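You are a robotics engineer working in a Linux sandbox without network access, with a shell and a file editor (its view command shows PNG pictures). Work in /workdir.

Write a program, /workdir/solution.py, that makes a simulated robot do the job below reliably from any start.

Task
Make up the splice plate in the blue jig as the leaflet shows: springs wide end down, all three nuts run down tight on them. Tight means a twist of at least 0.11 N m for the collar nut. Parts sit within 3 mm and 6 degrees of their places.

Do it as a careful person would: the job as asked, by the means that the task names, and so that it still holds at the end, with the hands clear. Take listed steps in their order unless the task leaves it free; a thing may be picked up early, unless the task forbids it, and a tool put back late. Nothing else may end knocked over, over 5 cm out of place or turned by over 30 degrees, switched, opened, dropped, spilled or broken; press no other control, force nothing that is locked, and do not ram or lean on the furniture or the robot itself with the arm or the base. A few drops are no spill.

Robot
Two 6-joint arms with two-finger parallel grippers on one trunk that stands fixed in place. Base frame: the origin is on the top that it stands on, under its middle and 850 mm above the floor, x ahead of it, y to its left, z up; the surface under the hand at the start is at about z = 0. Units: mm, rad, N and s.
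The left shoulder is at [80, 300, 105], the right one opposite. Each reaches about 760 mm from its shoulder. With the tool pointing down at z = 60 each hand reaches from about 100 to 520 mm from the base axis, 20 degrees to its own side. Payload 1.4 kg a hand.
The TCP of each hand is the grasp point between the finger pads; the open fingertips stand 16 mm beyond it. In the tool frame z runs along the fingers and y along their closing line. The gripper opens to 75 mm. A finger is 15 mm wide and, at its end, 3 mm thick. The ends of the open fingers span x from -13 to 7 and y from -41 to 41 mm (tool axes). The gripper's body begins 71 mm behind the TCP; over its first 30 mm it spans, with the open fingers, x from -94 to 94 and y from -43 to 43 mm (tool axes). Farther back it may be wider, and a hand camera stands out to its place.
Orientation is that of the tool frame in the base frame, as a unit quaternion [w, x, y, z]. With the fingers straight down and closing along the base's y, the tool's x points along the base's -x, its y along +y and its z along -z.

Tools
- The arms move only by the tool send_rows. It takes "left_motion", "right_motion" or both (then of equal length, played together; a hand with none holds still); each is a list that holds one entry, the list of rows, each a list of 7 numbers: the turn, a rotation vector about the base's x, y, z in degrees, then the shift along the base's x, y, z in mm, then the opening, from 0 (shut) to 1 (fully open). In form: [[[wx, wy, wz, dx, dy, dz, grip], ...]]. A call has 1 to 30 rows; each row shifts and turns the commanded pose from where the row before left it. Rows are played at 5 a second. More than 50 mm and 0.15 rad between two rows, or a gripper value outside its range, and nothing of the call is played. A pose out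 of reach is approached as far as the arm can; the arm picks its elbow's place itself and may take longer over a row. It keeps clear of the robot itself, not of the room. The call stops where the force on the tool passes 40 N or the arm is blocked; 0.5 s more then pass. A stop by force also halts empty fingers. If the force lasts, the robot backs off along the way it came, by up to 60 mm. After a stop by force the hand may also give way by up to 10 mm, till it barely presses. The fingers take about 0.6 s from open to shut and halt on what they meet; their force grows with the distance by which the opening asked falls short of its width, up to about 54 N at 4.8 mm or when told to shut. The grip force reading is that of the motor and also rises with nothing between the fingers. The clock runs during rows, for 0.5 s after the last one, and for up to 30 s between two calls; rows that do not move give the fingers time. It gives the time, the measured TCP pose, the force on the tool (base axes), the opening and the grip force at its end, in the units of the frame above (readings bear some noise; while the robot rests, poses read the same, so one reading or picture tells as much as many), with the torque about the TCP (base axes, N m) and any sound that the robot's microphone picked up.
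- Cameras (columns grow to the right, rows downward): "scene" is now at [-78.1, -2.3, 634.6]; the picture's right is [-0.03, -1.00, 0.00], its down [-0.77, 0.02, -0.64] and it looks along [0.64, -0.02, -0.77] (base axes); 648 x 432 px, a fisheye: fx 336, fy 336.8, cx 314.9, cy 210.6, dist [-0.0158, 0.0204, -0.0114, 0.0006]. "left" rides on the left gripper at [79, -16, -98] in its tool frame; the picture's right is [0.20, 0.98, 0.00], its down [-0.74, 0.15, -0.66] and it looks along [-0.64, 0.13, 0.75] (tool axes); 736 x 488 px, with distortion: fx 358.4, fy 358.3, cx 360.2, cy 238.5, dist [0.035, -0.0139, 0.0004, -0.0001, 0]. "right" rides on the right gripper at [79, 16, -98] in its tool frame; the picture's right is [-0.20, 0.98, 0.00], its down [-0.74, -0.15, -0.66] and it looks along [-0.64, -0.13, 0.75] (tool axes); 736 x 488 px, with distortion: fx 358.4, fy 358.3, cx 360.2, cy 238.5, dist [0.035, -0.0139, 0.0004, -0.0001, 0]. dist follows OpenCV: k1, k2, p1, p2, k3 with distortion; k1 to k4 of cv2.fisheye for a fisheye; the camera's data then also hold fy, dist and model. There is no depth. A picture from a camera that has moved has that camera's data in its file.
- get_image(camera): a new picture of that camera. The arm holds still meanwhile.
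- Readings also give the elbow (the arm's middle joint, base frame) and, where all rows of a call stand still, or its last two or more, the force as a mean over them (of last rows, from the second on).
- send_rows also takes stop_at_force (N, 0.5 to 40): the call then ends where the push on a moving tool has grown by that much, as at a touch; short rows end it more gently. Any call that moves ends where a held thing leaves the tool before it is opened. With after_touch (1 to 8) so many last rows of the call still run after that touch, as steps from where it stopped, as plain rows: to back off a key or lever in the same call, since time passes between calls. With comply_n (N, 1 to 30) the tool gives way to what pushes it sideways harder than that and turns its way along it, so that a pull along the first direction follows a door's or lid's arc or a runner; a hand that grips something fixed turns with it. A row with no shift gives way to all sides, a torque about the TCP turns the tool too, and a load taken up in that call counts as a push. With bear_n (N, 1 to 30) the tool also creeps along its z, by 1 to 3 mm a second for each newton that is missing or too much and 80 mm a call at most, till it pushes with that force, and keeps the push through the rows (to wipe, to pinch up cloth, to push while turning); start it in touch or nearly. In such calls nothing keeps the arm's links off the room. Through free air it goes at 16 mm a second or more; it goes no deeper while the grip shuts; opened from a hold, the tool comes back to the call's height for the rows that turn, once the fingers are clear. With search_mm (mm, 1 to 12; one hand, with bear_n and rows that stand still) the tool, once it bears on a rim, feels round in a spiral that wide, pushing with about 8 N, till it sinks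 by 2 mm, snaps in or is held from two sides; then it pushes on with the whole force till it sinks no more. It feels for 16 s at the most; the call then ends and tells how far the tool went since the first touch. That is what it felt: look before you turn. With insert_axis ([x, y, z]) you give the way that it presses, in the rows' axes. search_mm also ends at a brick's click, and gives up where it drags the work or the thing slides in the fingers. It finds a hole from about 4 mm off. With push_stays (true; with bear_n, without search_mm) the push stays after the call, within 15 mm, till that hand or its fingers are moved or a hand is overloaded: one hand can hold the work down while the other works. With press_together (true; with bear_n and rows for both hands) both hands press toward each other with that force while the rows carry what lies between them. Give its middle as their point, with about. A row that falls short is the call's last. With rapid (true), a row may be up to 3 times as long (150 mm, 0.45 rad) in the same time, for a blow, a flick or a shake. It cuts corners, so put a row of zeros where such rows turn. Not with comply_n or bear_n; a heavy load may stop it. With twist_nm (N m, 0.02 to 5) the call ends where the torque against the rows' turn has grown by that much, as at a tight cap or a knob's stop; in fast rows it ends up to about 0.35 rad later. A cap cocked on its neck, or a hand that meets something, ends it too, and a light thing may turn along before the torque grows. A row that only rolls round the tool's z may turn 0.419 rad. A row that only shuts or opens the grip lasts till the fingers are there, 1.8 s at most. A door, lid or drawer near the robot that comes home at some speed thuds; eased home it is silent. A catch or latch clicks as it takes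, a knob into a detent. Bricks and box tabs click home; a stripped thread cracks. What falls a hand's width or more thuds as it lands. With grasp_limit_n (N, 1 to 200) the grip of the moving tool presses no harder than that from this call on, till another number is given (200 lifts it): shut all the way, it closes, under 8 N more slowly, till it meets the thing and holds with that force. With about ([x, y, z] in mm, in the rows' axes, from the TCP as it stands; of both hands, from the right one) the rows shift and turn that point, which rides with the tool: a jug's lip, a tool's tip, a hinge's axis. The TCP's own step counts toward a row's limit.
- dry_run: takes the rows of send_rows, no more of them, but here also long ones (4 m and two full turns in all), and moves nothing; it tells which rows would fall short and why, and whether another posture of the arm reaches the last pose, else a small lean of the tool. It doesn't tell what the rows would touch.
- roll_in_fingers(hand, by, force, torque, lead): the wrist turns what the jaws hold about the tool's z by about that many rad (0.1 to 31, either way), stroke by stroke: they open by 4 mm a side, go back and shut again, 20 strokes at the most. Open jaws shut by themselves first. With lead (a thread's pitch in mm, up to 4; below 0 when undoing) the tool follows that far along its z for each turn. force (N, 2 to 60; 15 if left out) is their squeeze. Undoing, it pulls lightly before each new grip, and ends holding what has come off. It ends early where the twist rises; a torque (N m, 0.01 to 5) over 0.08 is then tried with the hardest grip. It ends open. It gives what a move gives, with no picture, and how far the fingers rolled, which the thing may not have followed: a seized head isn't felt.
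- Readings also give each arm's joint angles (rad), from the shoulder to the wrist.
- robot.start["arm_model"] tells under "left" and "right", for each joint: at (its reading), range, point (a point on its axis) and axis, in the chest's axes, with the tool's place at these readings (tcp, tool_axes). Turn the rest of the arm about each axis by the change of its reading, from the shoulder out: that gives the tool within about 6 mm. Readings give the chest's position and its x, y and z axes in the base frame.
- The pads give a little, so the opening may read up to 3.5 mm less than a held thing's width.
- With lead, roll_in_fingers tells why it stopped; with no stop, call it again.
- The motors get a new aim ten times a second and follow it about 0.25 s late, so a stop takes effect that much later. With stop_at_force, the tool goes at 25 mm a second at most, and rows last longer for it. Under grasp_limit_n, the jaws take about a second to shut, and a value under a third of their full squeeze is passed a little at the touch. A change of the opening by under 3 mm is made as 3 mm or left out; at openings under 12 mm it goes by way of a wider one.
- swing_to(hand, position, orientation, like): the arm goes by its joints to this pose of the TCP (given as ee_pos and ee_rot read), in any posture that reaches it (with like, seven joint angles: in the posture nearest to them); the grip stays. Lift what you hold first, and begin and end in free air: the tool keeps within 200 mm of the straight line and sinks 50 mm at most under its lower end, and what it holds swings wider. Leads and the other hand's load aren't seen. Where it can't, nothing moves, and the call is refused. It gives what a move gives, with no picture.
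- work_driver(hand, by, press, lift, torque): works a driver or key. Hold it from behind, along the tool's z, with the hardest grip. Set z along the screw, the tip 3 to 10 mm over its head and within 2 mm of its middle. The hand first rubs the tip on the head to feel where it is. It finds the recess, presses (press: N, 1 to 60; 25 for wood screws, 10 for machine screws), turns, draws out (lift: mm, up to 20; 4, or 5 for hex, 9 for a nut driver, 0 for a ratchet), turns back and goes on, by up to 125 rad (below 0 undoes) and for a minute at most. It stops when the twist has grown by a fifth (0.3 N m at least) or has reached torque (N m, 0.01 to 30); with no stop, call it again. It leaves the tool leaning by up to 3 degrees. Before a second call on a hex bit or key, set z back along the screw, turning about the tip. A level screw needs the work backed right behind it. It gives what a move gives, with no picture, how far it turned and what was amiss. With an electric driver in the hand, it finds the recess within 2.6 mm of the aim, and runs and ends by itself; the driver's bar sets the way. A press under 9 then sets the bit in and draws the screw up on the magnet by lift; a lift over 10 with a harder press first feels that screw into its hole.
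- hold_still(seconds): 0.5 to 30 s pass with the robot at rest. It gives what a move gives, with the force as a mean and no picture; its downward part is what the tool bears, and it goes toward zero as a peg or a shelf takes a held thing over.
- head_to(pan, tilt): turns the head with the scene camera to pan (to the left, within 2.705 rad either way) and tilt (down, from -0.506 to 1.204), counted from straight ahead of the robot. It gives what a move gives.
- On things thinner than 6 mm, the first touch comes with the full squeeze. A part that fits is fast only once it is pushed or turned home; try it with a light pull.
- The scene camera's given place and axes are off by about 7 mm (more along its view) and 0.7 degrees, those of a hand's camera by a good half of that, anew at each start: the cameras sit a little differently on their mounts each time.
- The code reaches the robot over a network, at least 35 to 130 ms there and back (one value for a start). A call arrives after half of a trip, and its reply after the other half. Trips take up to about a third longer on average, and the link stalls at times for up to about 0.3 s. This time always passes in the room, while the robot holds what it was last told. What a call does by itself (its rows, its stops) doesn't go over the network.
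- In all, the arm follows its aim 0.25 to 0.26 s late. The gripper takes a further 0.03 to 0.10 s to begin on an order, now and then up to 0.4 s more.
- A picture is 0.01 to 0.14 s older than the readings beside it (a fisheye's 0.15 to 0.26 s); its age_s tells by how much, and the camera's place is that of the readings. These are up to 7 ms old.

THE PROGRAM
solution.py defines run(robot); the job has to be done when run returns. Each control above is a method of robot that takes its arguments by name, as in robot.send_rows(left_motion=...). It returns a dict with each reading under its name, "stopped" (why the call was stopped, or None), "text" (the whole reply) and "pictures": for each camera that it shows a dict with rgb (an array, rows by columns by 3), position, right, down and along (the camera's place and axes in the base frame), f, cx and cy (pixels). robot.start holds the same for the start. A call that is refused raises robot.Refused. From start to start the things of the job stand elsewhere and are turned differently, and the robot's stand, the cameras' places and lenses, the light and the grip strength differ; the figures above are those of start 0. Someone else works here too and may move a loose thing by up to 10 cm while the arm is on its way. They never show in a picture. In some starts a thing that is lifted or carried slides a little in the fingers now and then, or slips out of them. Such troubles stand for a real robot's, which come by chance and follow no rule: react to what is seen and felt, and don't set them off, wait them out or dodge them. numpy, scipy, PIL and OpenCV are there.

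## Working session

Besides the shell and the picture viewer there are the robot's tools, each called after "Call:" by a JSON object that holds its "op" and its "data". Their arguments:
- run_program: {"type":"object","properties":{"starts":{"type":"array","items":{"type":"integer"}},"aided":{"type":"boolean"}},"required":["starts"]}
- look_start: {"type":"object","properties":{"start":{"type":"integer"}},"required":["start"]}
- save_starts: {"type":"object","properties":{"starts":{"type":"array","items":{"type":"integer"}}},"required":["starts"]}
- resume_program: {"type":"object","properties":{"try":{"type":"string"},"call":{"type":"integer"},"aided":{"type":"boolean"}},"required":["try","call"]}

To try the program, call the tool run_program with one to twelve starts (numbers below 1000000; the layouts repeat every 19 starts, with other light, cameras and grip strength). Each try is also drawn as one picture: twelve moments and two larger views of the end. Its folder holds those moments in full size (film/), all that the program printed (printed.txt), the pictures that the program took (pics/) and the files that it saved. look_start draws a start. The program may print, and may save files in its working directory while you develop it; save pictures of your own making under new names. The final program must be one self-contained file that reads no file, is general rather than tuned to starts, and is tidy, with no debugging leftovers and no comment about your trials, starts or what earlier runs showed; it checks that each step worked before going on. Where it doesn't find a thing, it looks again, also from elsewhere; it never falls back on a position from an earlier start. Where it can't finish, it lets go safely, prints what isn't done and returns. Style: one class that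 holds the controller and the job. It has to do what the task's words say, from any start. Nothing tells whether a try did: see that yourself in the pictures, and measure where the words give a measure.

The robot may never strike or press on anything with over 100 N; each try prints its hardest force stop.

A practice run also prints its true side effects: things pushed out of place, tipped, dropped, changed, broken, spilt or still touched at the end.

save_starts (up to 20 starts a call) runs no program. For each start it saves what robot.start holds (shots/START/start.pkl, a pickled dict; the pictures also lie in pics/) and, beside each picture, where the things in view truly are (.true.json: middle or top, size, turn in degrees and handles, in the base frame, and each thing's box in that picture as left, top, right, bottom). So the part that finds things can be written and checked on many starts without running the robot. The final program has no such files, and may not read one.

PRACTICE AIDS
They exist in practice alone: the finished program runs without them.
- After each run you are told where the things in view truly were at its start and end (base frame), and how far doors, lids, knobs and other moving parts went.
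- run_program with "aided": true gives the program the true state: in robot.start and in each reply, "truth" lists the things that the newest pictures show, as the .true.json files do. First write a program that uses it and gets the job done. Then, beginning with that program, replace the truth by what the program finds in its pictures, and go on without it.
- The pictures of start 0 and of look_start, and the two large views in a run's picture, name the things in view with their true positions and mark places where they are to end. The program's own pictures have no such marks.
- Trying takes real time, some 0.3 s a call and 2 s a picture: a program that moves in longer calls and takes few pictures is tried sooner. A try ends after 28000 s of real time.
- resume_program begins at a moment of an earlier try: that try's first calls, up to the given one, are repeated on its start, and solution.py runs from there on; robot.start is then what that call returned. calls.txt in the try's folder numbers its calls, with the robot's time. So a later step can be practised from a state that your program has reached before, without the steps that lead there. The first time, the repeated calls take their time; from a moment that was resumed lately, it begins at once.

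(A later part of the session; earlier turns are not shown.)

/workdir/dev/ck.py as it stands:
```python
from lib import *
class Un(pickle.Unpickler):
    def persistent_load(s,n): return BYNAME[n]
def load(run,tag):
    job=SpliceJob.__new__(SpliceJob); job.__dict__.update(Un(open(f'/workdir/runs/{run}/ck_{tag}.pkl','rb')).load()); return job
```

```bash
cd /workdir/src; cat 55_motion.py 60_plan.py 65_moves.py
```

```text
    # ------------------------------------------------------------------------------------ motion

    def play(self, arm, steps, **options):
        """Plays steps of the tool in the base frame; tells whether they all ran before a twist ended them."""
        rows = [[*map(float, step[3:]), *map(float, step[:3]), float(arm.grip)] for step in steps]
        for first in range(0, len(rows), 30):
            self.reading = self.robot.send_rows(**{f'{arm.side}_motion': [rows[first:first + 30]]}, **options)
            stopped = self.reading['stopped']
            if arm.held and (self.opening(arm) < arm.held.width - 6 or 'left the tool' in (stopped or '')):
                name, arm.held = arm.held.kind.name, None
                self.lost_at[name] = self.tool(arm)[:3, 3]
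                raise RuntimeError(f'the {name} slipped out of the fingers')
            if stopped and 'twist_nm' in options and ('twist' in stopped or 'torque' in stopped):
                return False
            if stopped:
                raise RuntimeError(f'the {arm.side} arm was stopped: {stopped}')
        return True

    def step_to(self, arm, pose):
        return step_between(self.read_pose(arm), tool_pose(arm.base, self.joints_at(arm, pose)))

    def glide(self, arm, pose, pace=20.0, rest=0):
        """Moves the tool straight to a pose, by pace mm a row."""
        step = self.step_to(arm, pose)
        count = int(max(np.linalg.norm(step[:3]) / pace, np.linalg.norm(step[3:]) / min(pace / 2, 8))) + 1
        self.play(arm, [step / count] * count + [STILL] * rest)

    def settle(self, arm, pose, within=0.7, tries=5):
        """Works off what friction and sag leave between the tool and a pose."""
        for _ in range(tries):
            step = self.step_to(arm, pose)
            miss = max(np.linalg.norm(step[:3] * [1, 1, 0.6]), 1.5 * np.linalg.norm(step[3:]))
            if miss < within:
                break
            if miss > 8:
                self.glide(arm, pose, 8, rest=1)
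            else:
                self.play(arm, [step * max(0.55, 1 - 1 / miss), STILL])

    def sweep(self, arm, *poses):
        """Moves through poses with all joints turning evenly."""
        joints, path = joints_for(arm.base, self.read_pose(arm)), []
        for pose in poses:
            goal = self.joints_at(arm, pose)
            path += [tool_pose(arm.base, joints + share * (goal - joints)) for share in np.linspace(0, 1, 61)]
            joints = goal
        steps, last = [], path[0]
        for pose in path:
            step = step_between(last, pose)
            if np.linalg.norm(step[:3]) > 25 or np.linalg.norm(step[3:]) > 4.5 or pose is path[-1]:
                steps.append(step)
                last = pose
        self.play(arm, steps + [STILL])

    def set_opening(self, arm, width, **options):
        arm.grip = np.clip(width / FULL_OPENING, 0, 1)
        self.play(arm, [STILL] * 3, **options)

    def push(self, arm, way):
        """The force with which the tool presses along a way."""
        return -way @ self.footing(self.state)[:3, :3] @ self.reading[f'{arm.side}_wrist_force']

    def advance(self, arm, goal, way=-EZ, gate=None, free=0.0, press=False, least=np.inf):
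        """Feels the tool along a way to a pose, and tells how many mm short of it it was stopped.

        The line is held until the gate, that many mm before the goal; from there the parts guide it.
        The strides are longer while more than free mm are left. A touch shows as a rise of the push over
        the least that was read; the push is then let off, unless it is to press.
        """
        lag, waits, heading = 0.0, 0, np.r_[way @ self.footing(self.state)[:3, :3], 0, 0, 0]
        left = (goal[:3, 3] - self.tool(arm)[:3, 3]) @ way
        while left > 0.6:
            aside = 0.55 * self.step_to(arm, shifted(goal, -left * way))
            ahead = max(min(STRIDE, 0.85 * left), min(8.0, 0.7 * (left - free)) if free else 0)
            if gate is not None and left - ahead < gate:
                if left > gate - 0.7 and np.linalg.norm(aside[:3]) > 0.35 and waits < 4:
                    ahead, waits = max(0.0, left - gate - 0.5), waits + 1
                elif left < gate - 3:
                    aside *= 0.3
            self.play(arm, [aside + ahead * heading])
            now = (goal[:3, 3] - self.tool(arm)[:3, 3]) @ way
            lag, left, least = max(0.0, lag + ahead - (left - now)), now, min(least + 0.5, self.push(arm, way))
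            if lag > MOST_LAG or (self.push(arm, way) > least + TOUCH and lag > 1):
                if not press:
                    self.play(arm, [-0.8 * lag * heading])
                break
        return left

    def roll(self, arm, start, degrees, pace, sink=0.0, **options):
        """Turns the tool from a pose about the upright through its TCP; tells whether it got all the way."""
        path = [tool_pose(arm.base, self.joints_at(arm, nudged(start, share * np.r_[0, 0, -sink, 0, 0, degrees])))
                for share in np.linspace(0, 1, 2 + int(abs(degrees) / pace))]
        return self.play(arm, [step_between(*pair) for pair in zip(path, path[1:])] + [STILL], **options)

    # ---------------------------------------------------------------------------------- planning

    def fixed_room(self, points):
        """How near points come to the leaflet, the jig, the wooden rests, the bench's clutter or the robot."""
        robot = [tube(points - self.base_of(arm), 52, -99, 0, 170) for arm in self.arms]
        return np.min([leaflet_solid(points) - 7, jig_solid(points) - 0.5, rests_solid(points) - 1,
                       clutter_solid(points), *robot])

    def parts_about(self, but):
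        """Points on all the parts but one."""
        return np.vstack([EZ * -999] + [points_on(thing) for thing in without(self.loose + self.fitted, but)])

    def ground(self, points):
        """The solid of all that a part may lie on or against."""
        plates = [box(apply(inverse(thing.pose), points), 125, 24, -99, PLATE.height)
                  for thing in self.loose + self.fitted if thing.kind is PLATE]
        feet = [box(points - self.base_of(arm), 42, 105, -99, 99) for arm in self.arms]
        return np.min([fixtures_solid(points), leaflet_solid(points), clutter_solid(points), *plates, *feet], 0)

    def room(self, poses, opening, load=None, but=None):
        """The room that a hand and its load have at these poses, and their height over the board or bench."""
        cloud = np.array([apply(pose, self.outline(opening, load)) for pose in poses])
        spare, parts = self.fixed_room(cloud), self.parts_about(but)
        for pose in poses:
            near = apply(inverse(pose), parts[np.linalg.norm(parts - pose[:3, 3], axis=1) < 190])
            spare = min(spare, hand_solid(near, opening).min(initial=99) - 1.5)
            if load:
                spare = min(spare, load.kind.solid(apply(inverse(load.pose), near)).min(initial=99))
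        return spare, board_solid(cloud).min()

    def strain(self, arm, pose):
        """How awkward a pose is for the arm's joints; infinite beyond their limits."""
        joints = self.joints_at(arm, pose)
        slack = np.degrees(np.minimum(joints - JOINT_LOW, JOINT_HIGH - joints))
        if slack.min() < 0:
            return np.inf
        links = apply(self.footing(self.state), arm_points(arm.base, joints))
        if leaflet_solid(np.vstack([np.linspace(*links[:2], 6), links[2]])).min() < 48:
            return np.inf
        return np.clip(np.array([5, 5, 25, 4, 5, 12]) - slack, 0, None) @ [1, 1, 0.6, 1.5, 1, 0.5]

    def eased(self, arm, pose):
        """The pose, leant outward about the fingertips and drawn in, as far as the arm's joints demand."""
        for _ in range(30):
            joints = self.joints_at(arm, pose)
            outward, aside, _ = (self.footing(self.state)[:3, :3] @ spin(2, joints[0])).T
            excess = min(2.0, np.degrees(joints[3] - JOINT_HIGH[3]) + 1)
            if excess > 0.1:
                pose = backed(nudged(backed(pose, -FINGER_TIP), np.r_[0, 0, 0, -excess * aside]), FINGER_TIP)
            elif joints[2] < JOINT_LOW[2] + 0.03:
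                pose = shifted(pose, -5 * outward)
            else:
                break
        return pose

    @staticmethod
    def outline(opening, load):
        """Points on a hand and on its load, in the tool frame."""
        return np.vstack([hand_points(round(opening))] + ([points_on(load)] if load else []))

    def free_way(self, arm, poses):
        """The least room on the way through these poses when the joints turn evenly."""
        joints = [self.joints_at(arm, pose) for pose in poses]
        way = [arm.trim @ self.modelled(arm, angles, self.state) for start, end in zip(joints, joints[1:])
               for angles in np.linspace(start, end, 3 + int(np.abs(end - start).max() / 0.05))[1:-1]]
        return min(self.room(way, max(self.opening(arm), arm.grip * FULL_OPENING), arm.held))

    def lifted(self, arm, pose):
        """The pose raised till the hand and its load pass over all that stands on the board."""
        bottom = apply(pose, self.outline(self.opening(arm), arm.held))[:, 2].min()
        return self.eased(arm, shifted(pose, EZ * max(0.0, TRAVEL_HEIGHT - bottom)))

    def tucked(self, arm, pose):
        """A pose near the arm's own base, in the same direction and with the same roll."""
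        joints = self.joints_at(arm, pose)
        return self.modelled(arm, np.r_[joints[0], TUCKED, joints[5]], self.state)

    def route(self, arm, goal):
        """Takes the hand to a pose in free air, round the leaflet if need be."""
        def ways_out(pose):
            high = self.lifted(arm, pose)
            back = shifted(high, EX * min(0.0, max(-130.0, 10 - high[0, 3])))
            return [[], [high], [high, back], [high, back, self.tucked(arm, back)], [high, self.tucked(arm, high)]]

        if gap(self.tool(arm), goal) > 80:
            arm.trim = np.eye(4)
        start, goal, best = self.tool(arm), self.eased(arm, goal), (-np.inf, None)
        needed = min(self.room([start, goal], self.opening(arm), arm.held))
        needed = min(12.0, needed - 0.2 * abs(needed))
        for way in sorted((out + back[::-1] for out, back in product(ways_out(start), ways_out(goal))), key=len):
            if best[0] < needed and all(self.strain(arm, pose) < np.inf for pose in way):
                best = max(best, (self.free_way(arm, [start, *way, goal]), way), key=lambda found: found[0])
        if best[0] < min(0.0, needed) - 3:
            raise RuntimeError(f'there is no free way for the {arm.side} arm')
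        self.sweep(arm, *best[1], goal)

    def park(self, arm):
        if not arm.parked:
            self.route(arm, self.modelled(arm, np.r_[np.sign(arm.base[1]) * 0.7, PARKED, 0], self.state))
            arm.parked = True

    def travel(self, arm, goal):
        """Takes the hand to a pose in free air, with the other one out of its way."""
        self.park(*without(self.arms, arm))
        arm.parked = False
        self.route(arm, goal)

    def vantage(self, arm, point, distance, swing=0.0):
        """The cost and the pose of the best view of a point, turned by about swing from straight on."""
        aim = apply(arm.mount, distance * unit(np.array([0, -0.33, 1])))
        ahead = bearing(point - apply(self.footing(self.state), [*arm.base, 0]))
        best = (np.inf, None)
        for cost, yaw, lean in sorted((abs(yaw - swing) / 10 + abs(lean) / 3, yaw, lean)
                                      for yaw in range(-90, 91, 15) for lean in range(-20, 51, 10)):
            if cost >= best[0]:
                break
            rotation = pointing(ahead + yaw, lean)
            pose = pose_of(point - rotation @ aim, rotation)
            cost += self.strain(arm, pose)
            sight = np.linspace(point, apply(pose, arm.mount[:3, 3]), 20)
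            if cost < best[0] and leaflet_solid(sight).min() > 5:
                if apply(pose, hand_points(FULL_OPENING))[:, 2].min() > 75 and self.room([pose], FULL_OPENING)[0] > 12:
                    best = (cost, pose)
        return best

    # ------------------------------------------------------------------------------ getting ready

    def find_jig(self):
        """Draws both hands back and finds the jig with the head's camera."""
        for arm in self.arms:
            pose = self.read_pose(arm)
            joints = joints_for(arm.base, pose)
            self.glide(arm, shifted(pose, EX * min(0.0, 240 - pose[0, 3])), 30)
            self.sweep(arm, tool_pose(arm.base, np.r_[np.sign(arm.base[1]) * 0.7, PARKED, joints[5]]))
            arm.parked = True
        best = (0.0, None)
        for pan in (0.2, 0.8, -0.5):
            self.reading = self.robot.head_to(pan=pan, tilt=0.9)
            self.reading = self.robot.hold_still(seconds=0.5)
            picture = self.robot.get_image(camera='scene')['pictures']['scene']
            best = max(best, jig_in(make_view(picture, camera_pose(picture))), key=lambda found: found[0])
            if best[0] > 0.45:
                break
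        if best[0] < 0.15:
            raise RuntimeError('the jig was not found')
        self.stand = inverse(best[1])

    def calibrate(self, arm):
        """Learns how the camera sits on the hand and how far the joints' readings are off."""
        pictures, mounted, good = [self.robot.start['pictures'][arm.side]], False, 0
        near = np.clip(self.base_of(arm)[1], -80, 80)
        for y, distance, swing in ((near / 2, 270, 0), (near, 230, 55), (near, 230, -55), (0, 240, 0), (near, 300, 25)):
            _, pose = self.vantage(arm, np.array([0, y, JIG_TOP]), distance, swing)
            if pose is not None and good < 3:
                if not mounted:
                    pictures.append(self.robot.get_image(camera=arm.side)['pictures'][arm.side])
                    mounted = self.calibrate_mount(arm, pictures)
                self.travel(arm, pose)
                good += self.look(arm).anchored
                arm.calibrated = mounted and good > 0

    # ------------------------------------------------------------------------------ finding parts

    def missing(self, least_match):
        """The kinds of which not all parts are set in, or known with this match and likely to be real."""
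        known = self.fitted + [thing for thing in self.loose if thing.match > least_match and promising(thing)]
        return [kind for kind in PARTS if sum(thing.kind is kind for thing in known) < kind.count]

    def note(self, thing):
        """Keeps a thing that was seen, unless something that is better known has its place."""
        if thing.match > FAINT and not any(clash(thing, other) for other in self.fitted):
            rivals = [other for other in self.loose if clash(thing, other)]
            if thing.match > best_of(rivals).match:
                denials = sum(np.linalg.norm(middle(thing.kind, thing.pose) - point) < 21 for point in self.vacated)
                thing.failures = max([denials] + [other.failures for other in rivals])
                self.loose = [other for other in self.loose if not clash(thing, other)] + [thing]

    def quiet(self, view, but=None):
        """The view without the fixtures and without the parts that are surely known, but for one."""
        things = self.fitted + [thing for thing in without(self.loose, but) if thing.match > SURE]
        plates = [placed(thing.pose, plate_edges(EZ)) for thing in things if thing.kind is PLATE]
        return hushed(view, np.vstack([fixture_edges(), *plates]),
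                      [thing for thing in things if thing.kind is not PLATE])

    def scan(self, view):
        """Notes the loose parts that a picture shows."""
        if PLATE in self.missing(0.7):
            self.note(find_plate(view))
        kinds, tried = without(self.missing(np.inf), PLATE), [EZ * 999]
        for _ in range(14):
            rest = self.quiet(view)
            spots = [spot for spot in busy_spots(rest) if np.linalg.norm(spot - tried, axis=1).min() > 18]
            if not spots:
                break
            tried.append(spots[0])
            thing = recognise(rest, spots[0], kinds, self.ground)
            shown = in_sight(view, project(view, points_on(thing))).mean() if thing.kind else 0
            if shown > (0.7 if thing.match > SURE else 0.93):
                self.note(thing)

    def inspect_point(self, point, distance, swing=0.0):
        """A picture of a point from the hand that sees it best, or None."""
        views = [(*self.vantage(arm, point, distance, swing), arm) for arm in self.working()]
        _, pose, arm = min(views, key=lambda view: view[0] + 3 * view[2].parked)
        if pose is None:
            return None
        arm.grip = 1.0
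        self.travel(arm, pose)
        return self.look(arm)

    def search(self, kinds, least_match, swings=SWINGS, near=None):
        """Looks over the board, or only near a point, until all of these kinds are known with this match."""
        for swing in swings:
            while len(self.unseen[swing]) and any(kind in kinds for kind in self.missing(least_match)):
                point, rest = self.unseen[swing][0], self.unseen[swing][1:]
                if near is not None and np.linalg.norm((point - near)[:2]) > 110:
                    break
                view = self.inspect_point(point, 270, swing)
                self.unseen[swing] = rest[~well_seen(view, rest)] if view else rest
                if view:
                    self.scan(view)

    # ---------------------------------------------------------------------------- choosing a move

    def awkwardness(self, arm, pose, opening, thing, give=0.0):
        """The cost of having the hand at a pose by a thing; infinite where it lacks more room than give."""
        cost = self.strain(arm, pose)
        if cost == np.inf:
            return cost
        spare, ground = self.room([pose], opening, but=thing)
        lack = max(0.0, -spare, -ground - 3)
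        return cost + 1.5 * max(0.0, 7 - spare) + max(0.0, -ground) + 10 * lack if lack <= give else np.inf

    def grips(self, thing, most_lean=180, give=0.0):
        """The grips that the arms can take on a loose thing, the easiest first."""
        kind, up, tilt, found = thing.kind, thing.pose[2, :3], lean_of(thing.pose), []
        level_line = bearing(up) if 8 < tilt < 172 else 0.0
        for way in kind.holds:
            down, depth = -EZ, way.depth
            if tilt > 60:
                down, depth = -up, min(depth, apply(thing.pose, EZ * way.level)[2] - lowest(kind, thing.pose) - 0.6)
            for yaw, lean in product(np.arange(0, 360, way.step) + level_line * (way.step < 20),
                                     [lean for lean in way.leans if abs(lean) <= most_lean]):
                rotation = pointing(yaw, lean)
                (_, across, along), (x, _, z) = up @ rotation, down @ rotation
                if along > -0.55 or abs(across) > 0.33 or z < 0.3:
                    continue
                rise = max(0.0, way.bite * z + max(FINGER_NEAR * x, FINGER_FAR[-1] * x) - depth)
                pose = pose_of(EZ * way.level - rise * down - rotation[:, 2] * (FINGER_TIP - way.bite), rotation)
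                tool = thing.pose @ pose
                # Fingers that close across the plate would find no floor beside a washer that lies on it.
                if kind is WASHER and on_jig(thing) and abs(tool[1, 1]) < 0.9:
                    continue
                cost = way.cost + np.degrees(np.arccos(min(-along, 1))) / 5 + 25 * abs(across)
                cost += 6 * sum(np.linalg.norm(step_between(tool, other)) < 20 for other in self.tried)
                if tilt < 60:
                    # The camera sees a bolt's head best when the fingers close along it.
                    cost += abs(lean) / 12 + 5 * rotation[1, 1] ** 2 if kind is BOLT else abs(lean) / 4
                found += [SimpleNamespace(arm=arm, pose=pose, hold=way, lean=lean, give=give, taking=None,
                                          opening=way.width + spare, cost=cost + self.detour(arm, tool) + extra)
                          for arm, (spare, extra) in product(self.working(), ((19, 0), (11, 4)))]
        return sorted(found, key=lambda grip: grip.cost)

    @staticmethod
    def detour(arm, pose):
        """The cost of turning a hand that is already near to this pose; the most for one that is not."""
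        step = step_between(arm.last_view, pose)
        return 6.0 if np.linalg.norm(step[:3]) > 90 else min(6.0, np.linalg.norm(step[3:]) / 4)

    def best_move(self, thing, grips, goals_for):
        """Of the grips the one that is best both to take and to reach one of its goals with; or None."""
        best, onward = (np.inf, None), {}
        for grip in grips:
            if grip.cost >= best[0]:
                break
            if grip.taking is None:
                pose = thing.pose @ grip.pose
                grip.taking = self.strain(grip.arm, backed(pose, 25)) / 2
                if grip.taking < np.inf:
                    grip.taking += self.awkwardness(grip.arm, pose, grip.opening, thing, grip.give)
            key = (grip.arm.side, id(grip.hold), grip.lean, round(bearing(grip.pose[:3, 1])) % thing.kind.repeat)
            if grip.cost + grip.taking < best[0]:
                if key not in onward:
                    onward[key], _ = self.best_goal(grip.arm, thing, inverse(grip.pose), goals_for(grip),
                                                    grip.hold.width + 11)
                best = min(best, (grip.cost + grip.taking + onward[key], grip), key=lambda found: found[0])
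        return best[1] and SimpleNamespace(grip=best[1], goals_for=goals_for, direct=False)

    def best_goal(self, arm, thing, held, goals, opening, give=0.0):
        """Of the poses for a part that is held so, the cost of the best and that pose."""
        best = (np.inf, None)
        for cost, goal in goals:
            pose = goal @ inverse(held)
            if cost < best[0] and pose[2, 2] < -0.5:
                roll = self.joints_at(arm, pose)[5]
                cost += self.strain(arm, shifted(pose, EZ * 12)) / 2 + abs(roll + (1.6 if thing.kind is NUT else 0))
                if cost < best[0]:
                    cost += self.awkwardness(arm, pose, opening, thing, give)
                best = min(best, (cost, goal), key=lambda found: found[0])
        return best

    @staticmethod
    def seats(kind, place):
        """The like poses of a part as it enters its place, each with its cost."""
        height = max(kind.seat, kind.mouth - 20) + 3
        return [(0.0, pose_of((0, place, height), turn(EZ, yaw + 90))) for yaw in range(0, 360, kind.repeat)]

    def direct_move(self, thing, place):
        """The best move that takes an upright thing straight to a place, or None."""
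        kind = thing.kind
        arms = [self.nearest_arm(EY * place)] if kind is NUT else self.arms
        grips = [grip for grip in self.grips(thing, kind.most_lean)
                 if grip.hold.width == kind.holds[0].width and any(grip.arm is arm for arm in arms)]
        return self.best_move(thing, grips, lambda _: self.seats(kind, place))

    def relay_spots(self, thing, place):
        """Free points on the board from which a part can be taken straight to a place, each with its cost."""
        arm, now = self.nearest_arm(EY * place), thing.pose
        base, parts, spots = self.base_of(arm), np.vstack([self.parts_about(thing), *self.vacated[-3:]]), []
        for spot in RELAY_SPOTS:
            distance = np.linalg.norm(spot - now[:3, 3])
            spare = min(self.fixed_room(spot + shift_grid(20, 10) + [0, 0, 9]),
                        np.linalg.norm(parts[:, :2] - spot[:2], axis=1).min() - 30)
            if spare > 6 and np.linalg.norm(spot - base) > 170 and (distance > 25 or lean_of(now) > 8):
                strain = self.strain(arm, pose_of(spot + [0, 0, 22], pointing(bearing(spot - base))))
                thing.pose = pose_of(spot)
                if strain < np.inf and self.direct_move(thing, place):
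                    spots.append((strain + max(0.0, 25 - spare) / 2 + distance / 60, spot))
                thing.pose = now
        return sorted(spots, key=lambda spot: spot[0])

    def working(self):
        return [arm for arm in self.arms if arm.calibrated]

    def nearest_arm(self, point):
        return min(self.working(), key=lambda arm: np.linalg.norm(point - self.base_of(arm)))

    def base_of(self, arm):
        return apply(self.footing(self.state), [*arm.base, 0])

    def lay_goals(self, kind, grip, tilts, spots, headings=HEADINGS):
        """Poses on the spots for a gripped part, tilted about the fingers' closing line toward the headings."""
        goals, reaches = [], [np.linalg.norm(spot - self.base_of(grip.arm)) for _, spot in spots]
        near = [(cost + max(0.0, reach - 360) / 10, spot) for (cost, spot), reach in zip(spots, reaches) if reach < 470]
        for (cost, spot), tilt in product(sorted(near, key=lambda spot: spot[0])[:4], tilts):
            rotation = turn(EY, tilt) @ turn(EZ, 90 - bearing(grip.pose[:3, 1]))
            drop = lowest(kind, pose_of((0, 0, 0), rotation))
            for heading in headings:
                pose = pose_of((0, 0, -drop), turn(EZ, heading + 180 * (tilt < 0)) @ rotation)
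                goals.append((cost + abs(tilt) / 4, shifted(pose, spot - middle(kind, pose) * [1, 1, 0])))
        return sorted(goals, key=lambda goal: goal[0])

    def stand_up(self, thing, grips, spots):
        """The best move that leaves a thing upright on one of the spots, or None."""
        kind = thing.kind
        return self.best_move(thing, grips, partial(self.lay_goals, kind, tilts=kind.rights_from, spots=spots))

    def turn_over(self, thing, grips, spots):
        """A move that leaves a thing on its side, where and how it can then be stood up; or None."""
        kind, now, tilts = thing.kind, thing.pose, (thing.kind.side, -thing.kind.side)
        for spot, heading in product(spots[:12:2], range(0, 360, 45)):
            goals_for = partial(self.lay_goals, kind, tilts=tilts, spots=[spot], headings=[heading])
            move = self.best_move(thing, grips, goals_for)
            if move:
                thing.pose = goals_for(move.grip)[0][1]
                onward = self.stand_up(thing, self.grips(thing), spots)
                thing.pose = now
                if onward and onward.grip.taking < 12:
                    return move
        return None

    def plan(self, thing, place):
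        """The next move for a loose thing: into the jig if it can, else to where it lies better; or None."""
        kind = thing.kind
        move = (lean_of(thing.pose) < 8 or kind in (PLATE, WASHER)) and self.direct_move(thing, place)
        if move:
            move.direct = True
        if move or kind is PLATE:
            return move
        spots = self.relay_spots(thing, place)
        # Where there is no grip with room to spare, the fingers may feel their way until they touch.
        for give in (0.0, 2.0, 4.5, 7.0):
            grips = self.grips(thing, give=give)
            move = self.stand_up(thing, grips, spots) or (kind.side and self.turn_over(thing, grips, spots))
            if move:
                return move
        return None
```

```bash
cd /workdir/dev; cat replay.py pres.py; cat t133.py t143.py | head -80; ls
```

```text
# pseudo replay of an unaided run: poses from the pictures' own camera data
from lib import *
def pics(run):
    out={}
    for f in glob.glob(f'/workdir/runs/{run}/pics/*.png'):
        b=os.path.basename(f)[:-4]; n,s=b.split('_')[:2]
        if s!='scene' and int(n): out[int(n)]=(s,f[:-4])
    return dict(sorted(out.items()))
class Rep:
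    Refused=KeyError
    def __init__(s,run):
        s.run=run; s.P=pics(run); s.start=pickle.load(open('/workdir/shots/0/start.pkl','rb'))
        s.nom={}
        for side in('left','right'):
            s.nom[side]=inverse(pose_of(s.start[side+'_ee_pos'],qm(s.start[side+'_ee_rot'])))@camera_pose(s.start['pictures'][side])
        s.job=j=SpliceJob(s); j.stand=pose_of(-jig_of(run)); j.reading=dict(s.start)
        for arm in j.arms:
            first=[loadpic(f'/workdir/runs/{run}/pics/000_{arm.side}')]+[loadpic(f) for n,(sd,f) in s.P.items() if sd==arm.side][:1]
            j.calibrate_mount(arm,first)
    def get_image(s,camera): return {'pictures':{camera:s.pic}}
    def look(s,n,width=75):
        side,f=s.P[n]; s.pic=loadpic(f); j=s.job; arm=j.arms[side=='right']
        T=camera_pose(s.pic)@inverse(s.nom[side]); x,y,z,w=Rotation.from_matrix(T[:3,:3]).as_quat()
        j.reading[side+'_ee_pos']=T[:3,3]; j.reading[side+'_ee_rot']=[w,x,y,z]; j.reading[side+'_width']=width
        v=j.look(arm); arm.calibrated=arm.calibrated or v.anchored; v.n=n; return v
    def warm(s,upto):
        for n in s.P:
            if n<upto: s.look(n)
    def fit(s,*kinds):
        for kind,place in STEPS:
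            if any(kind is k for k in kinds) and not s.job.fitted_at(kind,place): s.job.fitted.append(SimpleNamespace(kind=kind,place=place,pose=pose_of((0,place,kind.seat),turn(EZ,90)),match=1))
def tile(v,kind,pose,label,size=240,screen=None,dots=True):
    e=part_edges(v,kind,pose,screen); uv=project(v,placed(pose,kind.edges(EZ*999))[:,:3]); c=(uv.min(0)+uv.max(0))/2; r=(uv.max(0)-uv.min(0)).max()/2+18
    im=overlay(v,e if dots else e[:0],box=np.r_[c-r,c+r],size=size); im=cv2.resize(im,(size,size)); cv2.putText(im,label,(2,14),0,.45,(0,255,255),1); return im
def grid(T,cols=6,f='/workdir/v/a.png'):
    while len(T)%cols: T.append(T[0]*0)
    cv2.imwrite(f,np.vstack([np.hstack(T[i:i+cols]) for i in range(0,len(T),cols)]))
from ck import *
import random
turns=np.linspace(0.8,4.1,120); r=np.interp(turns,[0,4.78],[14.85,10.45]); z=np.interp(turns,[0.72,4.06],[1.1,21.2]); a=2*np.pi*turns
WIRE=np.c_[r*np.cos(a),r*np.sin(a),z,-np.sin(a),np.cos(a),0*a]
def coil(v,pose):
    e=placed(pose,WIRE); eye=v.pose[:3,3]; e=e[((e[:,:2]-pose[:2,3])@unit((eye-pose[:3,3])[:2]))>-2]
    _,px,nn=trace(v,e)
    if len(px)<8: return 0
    return grain_match(v.soft_grain,px[None],nn).mean()
out=[]; random.seed(1)
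for run in sorted(glob.glob('/workdir/runs/01[678]_start*'))[int(sys.argv[1])::2]:
    try: job=load(os.path.basename(run),'bolt100'); V=recs(run)
    except Exception as e: continue
    J=jig_of(run); C=[]
    for r_ in V:
        if r_['tag'] not in('inspect_point','check_set') or r_['held']: continue
        F=[(BYNAME[k],p) for k,p in r_['fitted']]
        for place in POCKETS:
            tgt=np.array([0,place,50.]); l=apply(inverse(r_['pose']),tgt)
            if np.linalg.norm(l)>235 or abs(l[0]/l[2])>.35: continue
            here=[k for k,p in F if abs(p[1,3]-place)<10 or k is PLATE]
            T=[KINDS[t['name']] for t in r_['truth'] if t['name'] in KINDS and np.hypot(*(t['centre']-J-tgt)[:2])<8]
            have=lambda k: any(k is x for x in here+T)
            top=[k for k in (BOLT,WASHER,SPRING,NUT) if have(k)]; n=len(top)
            if n==1 and not have(PLATE): C.append((r_,place,BOLT,1)); continue
            if n: C.append((r_,place,top[-1],1))
            if n<4: C.append((r_,place,(BOLT,WASHER,SPRING,NUT)[n],0))
    random.shuffle(C); cnt=Counter()
    for r_,place,k,pos in C:
        if cnt[k.name,pos]>=(5 if k is SPRING else 2) or (k is BOLT and pos): continue
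        cnt[k.name,pos]+=1
        v=loadview(r_); v.arm=job.arms[r_['side']=='right']; job.fitted=[SimpleNamespace(kind=BYNAME[kk],pose=p,place=round(p[1,3],-2)) for kk,p in r_['fitted']]
        s=job.check_seat(v,k,place)
        out.append((k.name,pos,s.match,coil(v,s.pose) if s.kind is SPRING else 0,os.path.basename(run),r_['n'],place))
pickle.dump(out,open(f'pres{sys.argv[1]}.pkl','wb'))
from replay import *
R=Rep('019_start133'); R.warm(60); R.fit(BOLT,PLATE,WASHER,SPRING); j=R.job; T=[]
for n in (432,434,436,452,454,456,475,477,479,482,484,531,536,538,734,736,738,740,742,744,769,771,773,797,799,801,824,826,828,849,851,853,856,858,860):
    v=R.look(n,45)
    if n<500: continue
    s=j.check_seat(v,SPRING,0.0); print(n,v.anchored,'%.2f'%s.match,s.pose[:3,3] if s.kind else None, v.pose[:3,3])
    if s.kind: T.append(tile(v,SPRING,s.pose,f'{n} {s.match:.2f} {s.pose[:2,3].round(1)}'))
grid(T)
from replay import *
R=Rep('019_start143'); R.warm(60); R.fit(BOLT,PLATE,WASHER); j=R.job; T=[]
for n in (378,380,382,384,386,406,408,410,412,414): R.look(n)
for n,place in ((520,0),(522,0),(636,0),(638,0),(640,0),(642,0),(644,0),(646,-100),(649,-100),(997,0),(999,0),(1001,0),(852,-100),(854,-100),(856,-100),(1132,-100),(1134,-100),(1136,-100)):
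    v=R.look(n,75)
    s=j.check_seat(v,SPRING,place); print(n,v.anchored,'%.2f'%s.match,s.pose[:3,3] if s.kind else None)
    if s.kind: T.append(tile(v,SPRING,s.pose,f'{n} {s.match:.2f} {s.pose[:2,3].round(1)}'))
grid(T)
for ns in ((378,380,382),(406,408,410),(541,543,545),(569,571,573),(596,598,600),(624,626,628),(630,632,634),(672,675,677),(702,704,706),(733,735,737),(762,764,766),(1138,1140,1142)):
    S=[j.check_seat(R.look(n,75),PLATE,0.0) for n in ns]; print(ns,[('%.2f'%s.match,s.pose[:2,3].round(1).tolist()) for s in S],merged(S).pose[:2,3])
ba.py
base0.py
bias.py
bias2.py
build.sh
busy.py
cal0.pkl
calib0.py
calib1.py
calib2.py
calib3.py
calib4.py
ck.py
closing.py
cmd.py
dbg.py
det.py
det2.py
det3.py
det4.py
devjob.py
drift.py
e1.py
e2.py
e3.py
e4.py
e5.py
e6.py
e7.py
e8.py
e9.py
ed.py
fake.py
fing.py
fing2.py
fing3.py
grain1.py
grain2.py
hist.py
jump.py
lg.sh
lib.py
loadstat.py
locstat.py
mc.py
mc2.py
mont.py
mounts.py
mounts2.py
mv.py
names.py
nearleaf.py
nutlog.sh
nutstat.py
plantest.py
plot.py
pres.py
pres0.pkl
pres1.pkl
raw.py
rec.py
reg2.py
regview.py
rel2.py
rel3.py
rel4.py
rel5.py
relstat.py
replay.py
ringf.py
s138.pkl
scan2.py
seatstat.py
seatview.py
seq.py
show.py
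slides.py
solution_019.py
spr2.py
spring.py
src_014
src_015
src_015b
src_016
src_017
src_018
src_019
sub.py
surv.py
t.py
t109.py
t109b.py
t111.py
t125.py
t133.py
t133b.py
t138.py
t138b.py
t138c.py
t143.py
t94.py
table.py
tr.py
truth19.pkl
tune.py
vis0.py
wdepth.py
wrig.py
wtune.py
zoom.py
```

```bash
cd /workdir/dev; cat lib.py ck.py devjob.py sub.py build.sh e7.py
```

```text
import glob,pickle,json,sys,os
sys.path.insert(0,'/workdir/dev')
from mont import mont
_src=''.join(open(_f).read() for _f in sorted(glob.glob('/workdir/src/*.py'))); open('/tmp/_src.py','w').write(_src); exec(compile(_src,'/tmp/_src.py','exec'))
def qm(q): return Rotation.from_quat([q[1],q[2],q[3],q[0]]).as_matrix()
def loadpic(f):
    d=json.load(open(f+'.json')); d['rgb']=cv2.imread(f+'.png')[...,::-1]; return d
def frames(run):
    L=pickle.load(open(run+'/log.pkl','rb')); fs=sorted(glob.glob(run+'/pics/*.png'),key=lambda f:int(os.path.basename(f).split('_')[0])); fs=[f[:-4] for f in fs if '/000_' not in f]
    j=0;out=[];last=None
    for n,t,k,e,dt in L:
        if n=='get_image': out.append((fs[j],k['camera'],last,t)); j+=1
        elif 'left_ee_pos' in e: last=e
    return out
def overlay(view,edges,k=3,box=None,color=(0,0,255),pad=15,size=None):
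    im=np.clip(np.exp(view.log)-25,0,255); im=(255*(im/255)**.75).astype(np.uint8)[...,::-1]
    uv=project(view,edges[:,:3]) if len(edges) else np.zeros((0,2))
    if box is None:
        c=(uv.min(0)+uv.max(0))/2; r=(uv.max(0)-uv.min(0)).max()/2+pad; box=[*(c-r),*(c+r)]
    if size: k=size/(box[2]-box[0])
    M=np.array([[k,0,-box[0]*k],[0,k,-box[1]*k]],float)
    o=cv2.warpAffine(np.ascontiguousarray(im),M,(int(round((box[2]-box[0])*k)),int(round((box[3]-box[1])*k))),flags=cv2.INTER_CUBIC)
    for p in uv:
        if abs(p).max()<2000: cv2.circle(o,tuple(((p-box[:2])*k*16).astype(int)),14,color,-1,cv2.LINE_AA,4)
    return o
np.set_printoptions(linewidth=200,suppress=True,precision=2)
KINDS={'bare bolt':BOLT,'splice plate':PLATE,'dished washer':WASHER,'cone spring':SPRING,'collar nut':NUT}
BYNAME={k.name:k for k in KINDS.values()}
def recs(run):
    V=pickle.load(open(run+'/views.pkl','rb')); fs=sorted([f[:-4] for f in glob.glob(run+'/pics/*.png') if '/000_' not in f],key=lambda f:int(os.path.basename(f).split('_')[0]))
    L=[i for n,i,k,e,dt in pickle.load(open(run+'/log.pkl','rb')) if n=='get_image']; m=dict(zip(L,fs[len(fs)-len(L):]))
    for v in V: v['file']=m[v['n']]
    return V
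def loadview(r):
    v=make_view(loadpic(r['file']),r['mount']); SpliceJob.mask_gripper(v,r['opening']); v.pose=r['pose']; v.tool=r['tool']; v.opening=r['opening']; v.rec=r; v.anchored=r['anchored']; return v
JIGS={0:(280,100),1:(280,100),2:(280,0),3:(280,100),4:(230,50),5:(280,500),6:(230,150),7:(280,50),8:(230,100),9:(280,150),10:(280,100),11:(280,150),12:(230,100),13:(230,0),14:(230,200),15:(230,50),16:(280,150),17:(280,100),18:(280,200)}
def jig_of(run): return np.array([*JIGS[int(run.rstrip('/').split('start')[-1])%19],0.])
from lib import *
class Un(pickle.Unpickler):
    def persistent_load(s,n): return BYNAME[n]
def load(run,tag):
    job=SpliceJob.__new__(SpliceJob); job.__dict__.update(Un(open(f'/workdir/runs/{run}/ck_{tag}.pkl','rb')).load()); return job


# ======================================================================= development harness only
import pickle, time, traceback, os, sys
np.set_printoptions(linewidth=200, suppress=True, precision=2)
KINDS = {'bare bolt': BOLT, 'splice plate': PLATE, 'dished washer': WASHER, 'cone spring': SPRING, 'collar nut': NUT}
TNAME = {k.name: n for n, k in KINDS.items()}
JIGS={0:(280,100),1:(280,100),2:(280,0),3:(280,100),4:(230,50),5:(280,500),6:(230,150),7:(280,50),8:(230,100),9:(280,150),10:(280,100),11:(280,150),12:(230,100),13:(230,0),14:(230,200),15:(230,50),16:(280,150),17:(280,100),18:(280,200)}
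START = int(os.getcwd().split('start')[-1].split('_')[0]); J = np.array([*JIGS[START % 19], 0.])
class Cap(Exception): pass
CAP = 2600
class Logged:
    def __init__(s, robot):
        s._r = robot; s.start = robot.start; s.Refused = robot.Refused; s.log = []; s.views = []
        s.tr = robot.start.get('truth'); s.n = 0
    def __getattr__(s, name):
        f = getattr(s._r, name)
        def call(**k):
            try: o = f(**k)
            except s.Refused as e:
                say('   REFUSED', s.n, name, str(e)[:300])
                if name != 'send_rows': raise
                o = f(**k, rapid=True)
            s.n += 1
            if o.get('time_s', 0) > CAP: raise Cap()
            e = {a: b for a, b in o.items() if a != 'pictures'}
            if o.get('truth'): s.tr = o['truth']
            s.log.append((name, s.n, k, e, 0))
            if 'reach' in o['text'] or 'at its end' in o['text']: say('   SHORT', s.n, [l for l in o['text'].split('\n') if 'reach' in l or 'its end' in l][0][:150])
            if 'ound' in o['text'].replace('round', '').replace('found', ''): say('   SOUND', s.n, [l for l in o['text'].split('\n') if 'ound' in l][0][:150])
            if o.get('stopped'): say('   STOP', s.n, name, o['stopped'])
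            return o
        return call
    def save(s): pickle.dump(s.log, open('log.pkl', 'wb')); pickle.dump(s.views, open('views.pkl', 'wb'))
LOGF = open('dev.txt', 'w')
def say(*a): print(*a, file=LOGF, flush=True)
def brief(job, arm, tag=''):
    r = job.reading; t = job.tool(arm)
    say(f"{job.robot.n:4d} t={r['time_s']:.0f} {tag:14s}", arm.side[0], t[:3, 3].round(1), (-t[:2, 2] * 57.3).round(1), 'yaw %.0f' % bearing(-t[:3, 0]), 'F', r[arm.side + '_wrist_force'], 'w', r[arm.side + '_width'], r[arm.side + '_gripper_force'])
class Pk(pickle.Pickler):
    def persistent_id(s, o): return o.name if any(o is k for k in KINDS.values()) else None
class Un(pickle.Unpickler):
    def persistent_load(s, n): return KINDS[TNAME[n]]
def checkpoint(job, tag):
    job.reading = job.robot.hold_still(seconds=0.5)
    Pk(open(f'ck_{tag}.pkl', 'wb')).dump({k: v for k, v in job.__dict__.items() if k not in ('robot', 'troubles')}); say('CHECKPOINT', tag, job.robot.n); job.robot.save()
def restore(R, path):
    job = Dev.__new__(Dev); job.__dict__.update(Un(open(path, 'rb')).load()); job.robot = R; job.troubles = (RuntimeError, ValueError, cv2.error, R.Refused); job.reading = R.start; return job
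def note(job): say('    ', [l for l in job.reading['text'].split('\n') if not l.startswith(('left_', 'right_', 'time_s', 'chest', 'head', 'truth'))])
def vs(job, kind, pose):
    c = middle(kind, pose); T = [t for t in job.robot.tr or [] if t['name'] == TNAME[kind.name]]
    o = f"{kind.name} {c.round(1)} lean {lean_of(pose):.1f} yaw {bearing(pose[:3, 0]):.0f}"
    if T:
        t = min(T, key=lambda t: np.linalg.norm(t['centre'] - J - c)); o += f" | true {t['centre'] - J} tilt {t['tilt']} yaw {t['yaw']}"
    return o
def truths(job, near=None):
    return [(t['name'].split()[1], (t['centre'] - J).astype(int).tolist(), t['tilt'], int(t['yaw'])) for t in job.robot.tr or [] if t['name'] in KINDS and (near is None or np.abs(t['centre'] - J - [0, near, 0])[:2].max() < 30)]
class Dev(SpliceJob):
    def stamp(self): return f"{self.robot.n:4d} t{self.reading['time_s']:.0f}"
    def look(self, arm):
        t1 = self.tool(arm); v = super().look(arm); R = self.robot
        R.views.append(dict(n=R.n, side=arm.side, pose=v.pose, tool=v.tool, opening=v.opening, anchored=v.anchored, truth=R.tr, mount=arm.mount,
                            held=arm.held and (arm.held.kind.name, arm.held.pose), fitted=[(t.kind.name, t.pose) for t in self.fitted],
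                            loose=[(t.kind.name, t.pose) for t in self.loose], tag=sys._getframe(1).f_code.co_name, jump=step_between(t1, v.tool)))
        v.n = R.n; v.jump = step_between(t1, v.tool)
        return v
    def calibrate(self, arm): super().calibrate(arm); say(self.stamp(), 'calibrated', arm.side, arm.calibrated)
    def note(self, thing):
        super().note(thing)
        if any(t is thing for t in self.loose): say(self.stamp(), ' note %.2f' % thing.match, vs(self, thing.kind, thing.pose))
    def search(self, *a, **k):
        say(self.stamp(), 'search', self.lost_at, [k.name for k in self.missing(a[1])]); super().search(*a, **k); say(self.stamp(), 'searched; missing', [k.name for k in self.missing(a[1])])
    def locate(self, view, thing, *a, **k):
        super().locate(view, thing, *a, **k); say(self.stamp(), ' locate %.2f' % thing.match, vs(self, thing.kind, thing.pose))
    def forget(self, thing): say(self.stamp(), ' FORGET %.2f' % thing.match, vs(self, thing.kind, thing.pose)); super().forget(thing)
    def check_load(self, view, *a, **k):
        h = view.arm.held; b = h.pose; h.match = super().check_load(view, *a, **k)
        say(self.stamp(), ' load %.2f' % h.match, 'd', step_between(b, h.pose).round(0), vs(self, h.kind, view.tool @ h.pose), 'jump', view.jump[:3].round(1)); return h.match
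    def check_bolt(self, view, place):
        b = [t for t in self.fitted if t.place == place][0]; p = b.pose; o = super().check_bolt(view, place); say(self.stamp(), ' bolt', p is not b.pose, vs(self, BOLT, b.pose)); return o
    def wriggle(self, arm, **k):
        z = self.underside(arm); super().wriggle(arm, **k); say(self.stamp(), ' WRIGGLE %.1f -> %.1f' % (z, self.underside(arm)))
    def check_seat(self, view, kind, place):
        o = super().check_seat(view, kind, place); say(self.stamp(), ' seat %.2f' % o.match, o.kind and vs(self, kind, o.pose)); return o
    def check_nut(self, view, nut, place):
        b = nut.pose; super().check_nut(view, nut, place); say(self.stamp(), ' nut dz %.1f dyaw %.0f' % (nut.pose[2, 3] - b[2, 3], wrapped(bearing(nut.pose[:3, 0]) - bearing(b[:3, 0]), 60)), vs(self, NUT, nut.pose))
    def roll(self, arm, start, degrees, *a, **k):
        o = super().roll(arm, start, degrees, *a, **k); r = self.reading
        if degrees < 0: say(self.stamp(), ' roll %.0f' % degrees, o, 'tool', self.tool(arm)[:3, 3].round(1), 'w', r[arm.side + '_width'], 'F', r[arm.side + '_wrist_force'], 'Tz', r[arm.side + '_wrist_torque'][2])
        return o
    def advance(self, arm, goal, *a, **k):
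        n = self.robot.n; o = super().advance(arm, goal, *a, **k); say(self.stamp(), f' adv {self.robot.n - n} short {o:.1f} miss', step_between(goal, self.tool(arm))[:3].round(1), 'F', self.reading[arm.side + '_wrist_force']); return o
    def plan(self, thing, place):
        m = super().plan(thing, place); g = m and m.grip
        say(self.stamp(), ' plan', thing.kind.name, place, g and (g.arm.side, 'lean', g.lean, 'lvl', g.hold.level, 'bite', g.hold.bite, 'open', g.opening, 'give', g.give, 'direct' if m.direct else 'relay')); return m
    def take(self, thing, grip):
        try: super().take(thing, grip)
        finally: say(self.stamp(), ' width', self.opening(grip.arm))
    def let_go(self, arm):
        o = super().let_go(arm); say(self.stamp(), ' let go', vs(self, o.kind, o.pose)); return o
    def attempt(self, kind, place):
        say(self.stamp(), 'ATTEMPT', kind.name, place, 'cpu %.0f' % time.process_time())
        try: return super().attempt(kind, place)
        except Exception as e: say(self.stamp(), 'TROUBLE', repr(e), [f.name for f in traceback.extract_tb(e.__traceback__)][1:]); raise
    def centre(self, ring, place):
        say(self.stamp(), ' PINCH', vs(self, ring.kind, ring.pose)); return super().centre(ring, place)
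    def inspect_place(self, kind, place, *views):
        o = super().inspect_place(kind, place, *views); say(self.stamp(), ' merged %.2f' % o.match, o.kind and vs(self, kind, o.pose)); return o
    def still_sits(self, kind, place):
        try: o = super().still_sits(kind, place)
        except Exception as e: say(self.stamp(), 'TROUBLE in review', repr(e)); raise
        if not o: say(self.stamp(), 'UNFIT', kind.name, place)
        return o
    def recover(self, place):
        try: return super().recover(place)
        except Exception as e: say(self.stamp(), 'TROUBLE in recover', repr(e)); raise
    def fit(self, kind, place):
        checkpoint(self, f'{kind.name}{place:.0f}'); super().fit(kind, place); say(self.stamp(), 'FITTED', kind.name, place, truths(self, place))
def run(robot):
    R = Logged(robot); job = restore(R, RESUME) if RESUME else Dev(R)
    try: main(R, job)
    except Exception as e: say(traceback.format_exc()); print('EXC', repr(e))
    say('END', job.stamp(), 'cpu %.0f' % time.process_time(), truths(job)); R.save()
RESUME = None
import re
def sub(f,a,b):
    f='/workdir/src/'+f; s=open(f).read(); assert s.count(a)==1,(f,a,s.count(a)); open(f,'w').write(s.replace(a,b))
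def func(f,name,text,indent='    '):
    """replaces a whole function/method (with its decorator)"""
    f='/workdir/src/'+f; s=open(f).read()
    m=re.search(r'^(%s@\w+.*\n)?%sdef %s\(.*?(?=^\n+%s(def |@|# -)|^\n\n\S|\Z)'%(indent,indent,name,indent),s,flags=re.S|re.M) if False else None
    L=s.split('\n'); i=[k for k,l in enumerate(L) if l.startswith(f'{indent}def {name}(')]; assert len(i)==1,(f,name); i=i[0]; j=i+1
    while j<len(L) and (not L[j].strip() or L[j].startswith(indent+' ')): j+=1
    while not L[j-1].strip(): j-=1
    if L[i-1].startswith(indent+'@'): i-=1
    new=text.strip('\n').split('\n') if text else []
    if not text: j+=1 if indent else 2
    open(f,'w').write('\n'.join(L[:i]+new+L[j:]))
#!/bin/bash
# build.sh [experiment file]: concatenates src (+ experiment) into solution.py
cd /workdir
cat src/*.py > /tmp/sol.py
if [ -n "$1" ]; then cat dev/devjob.py "$1" >> /tmp/sol.py; fi
python -c "import ast;ast.parse(open('/tmp/sol.py').read())" && cp /tmp/sol.py solution.py && wc -l solution.py
def main(R, job):
    job.work(); R.get_image(camera='scene')
```

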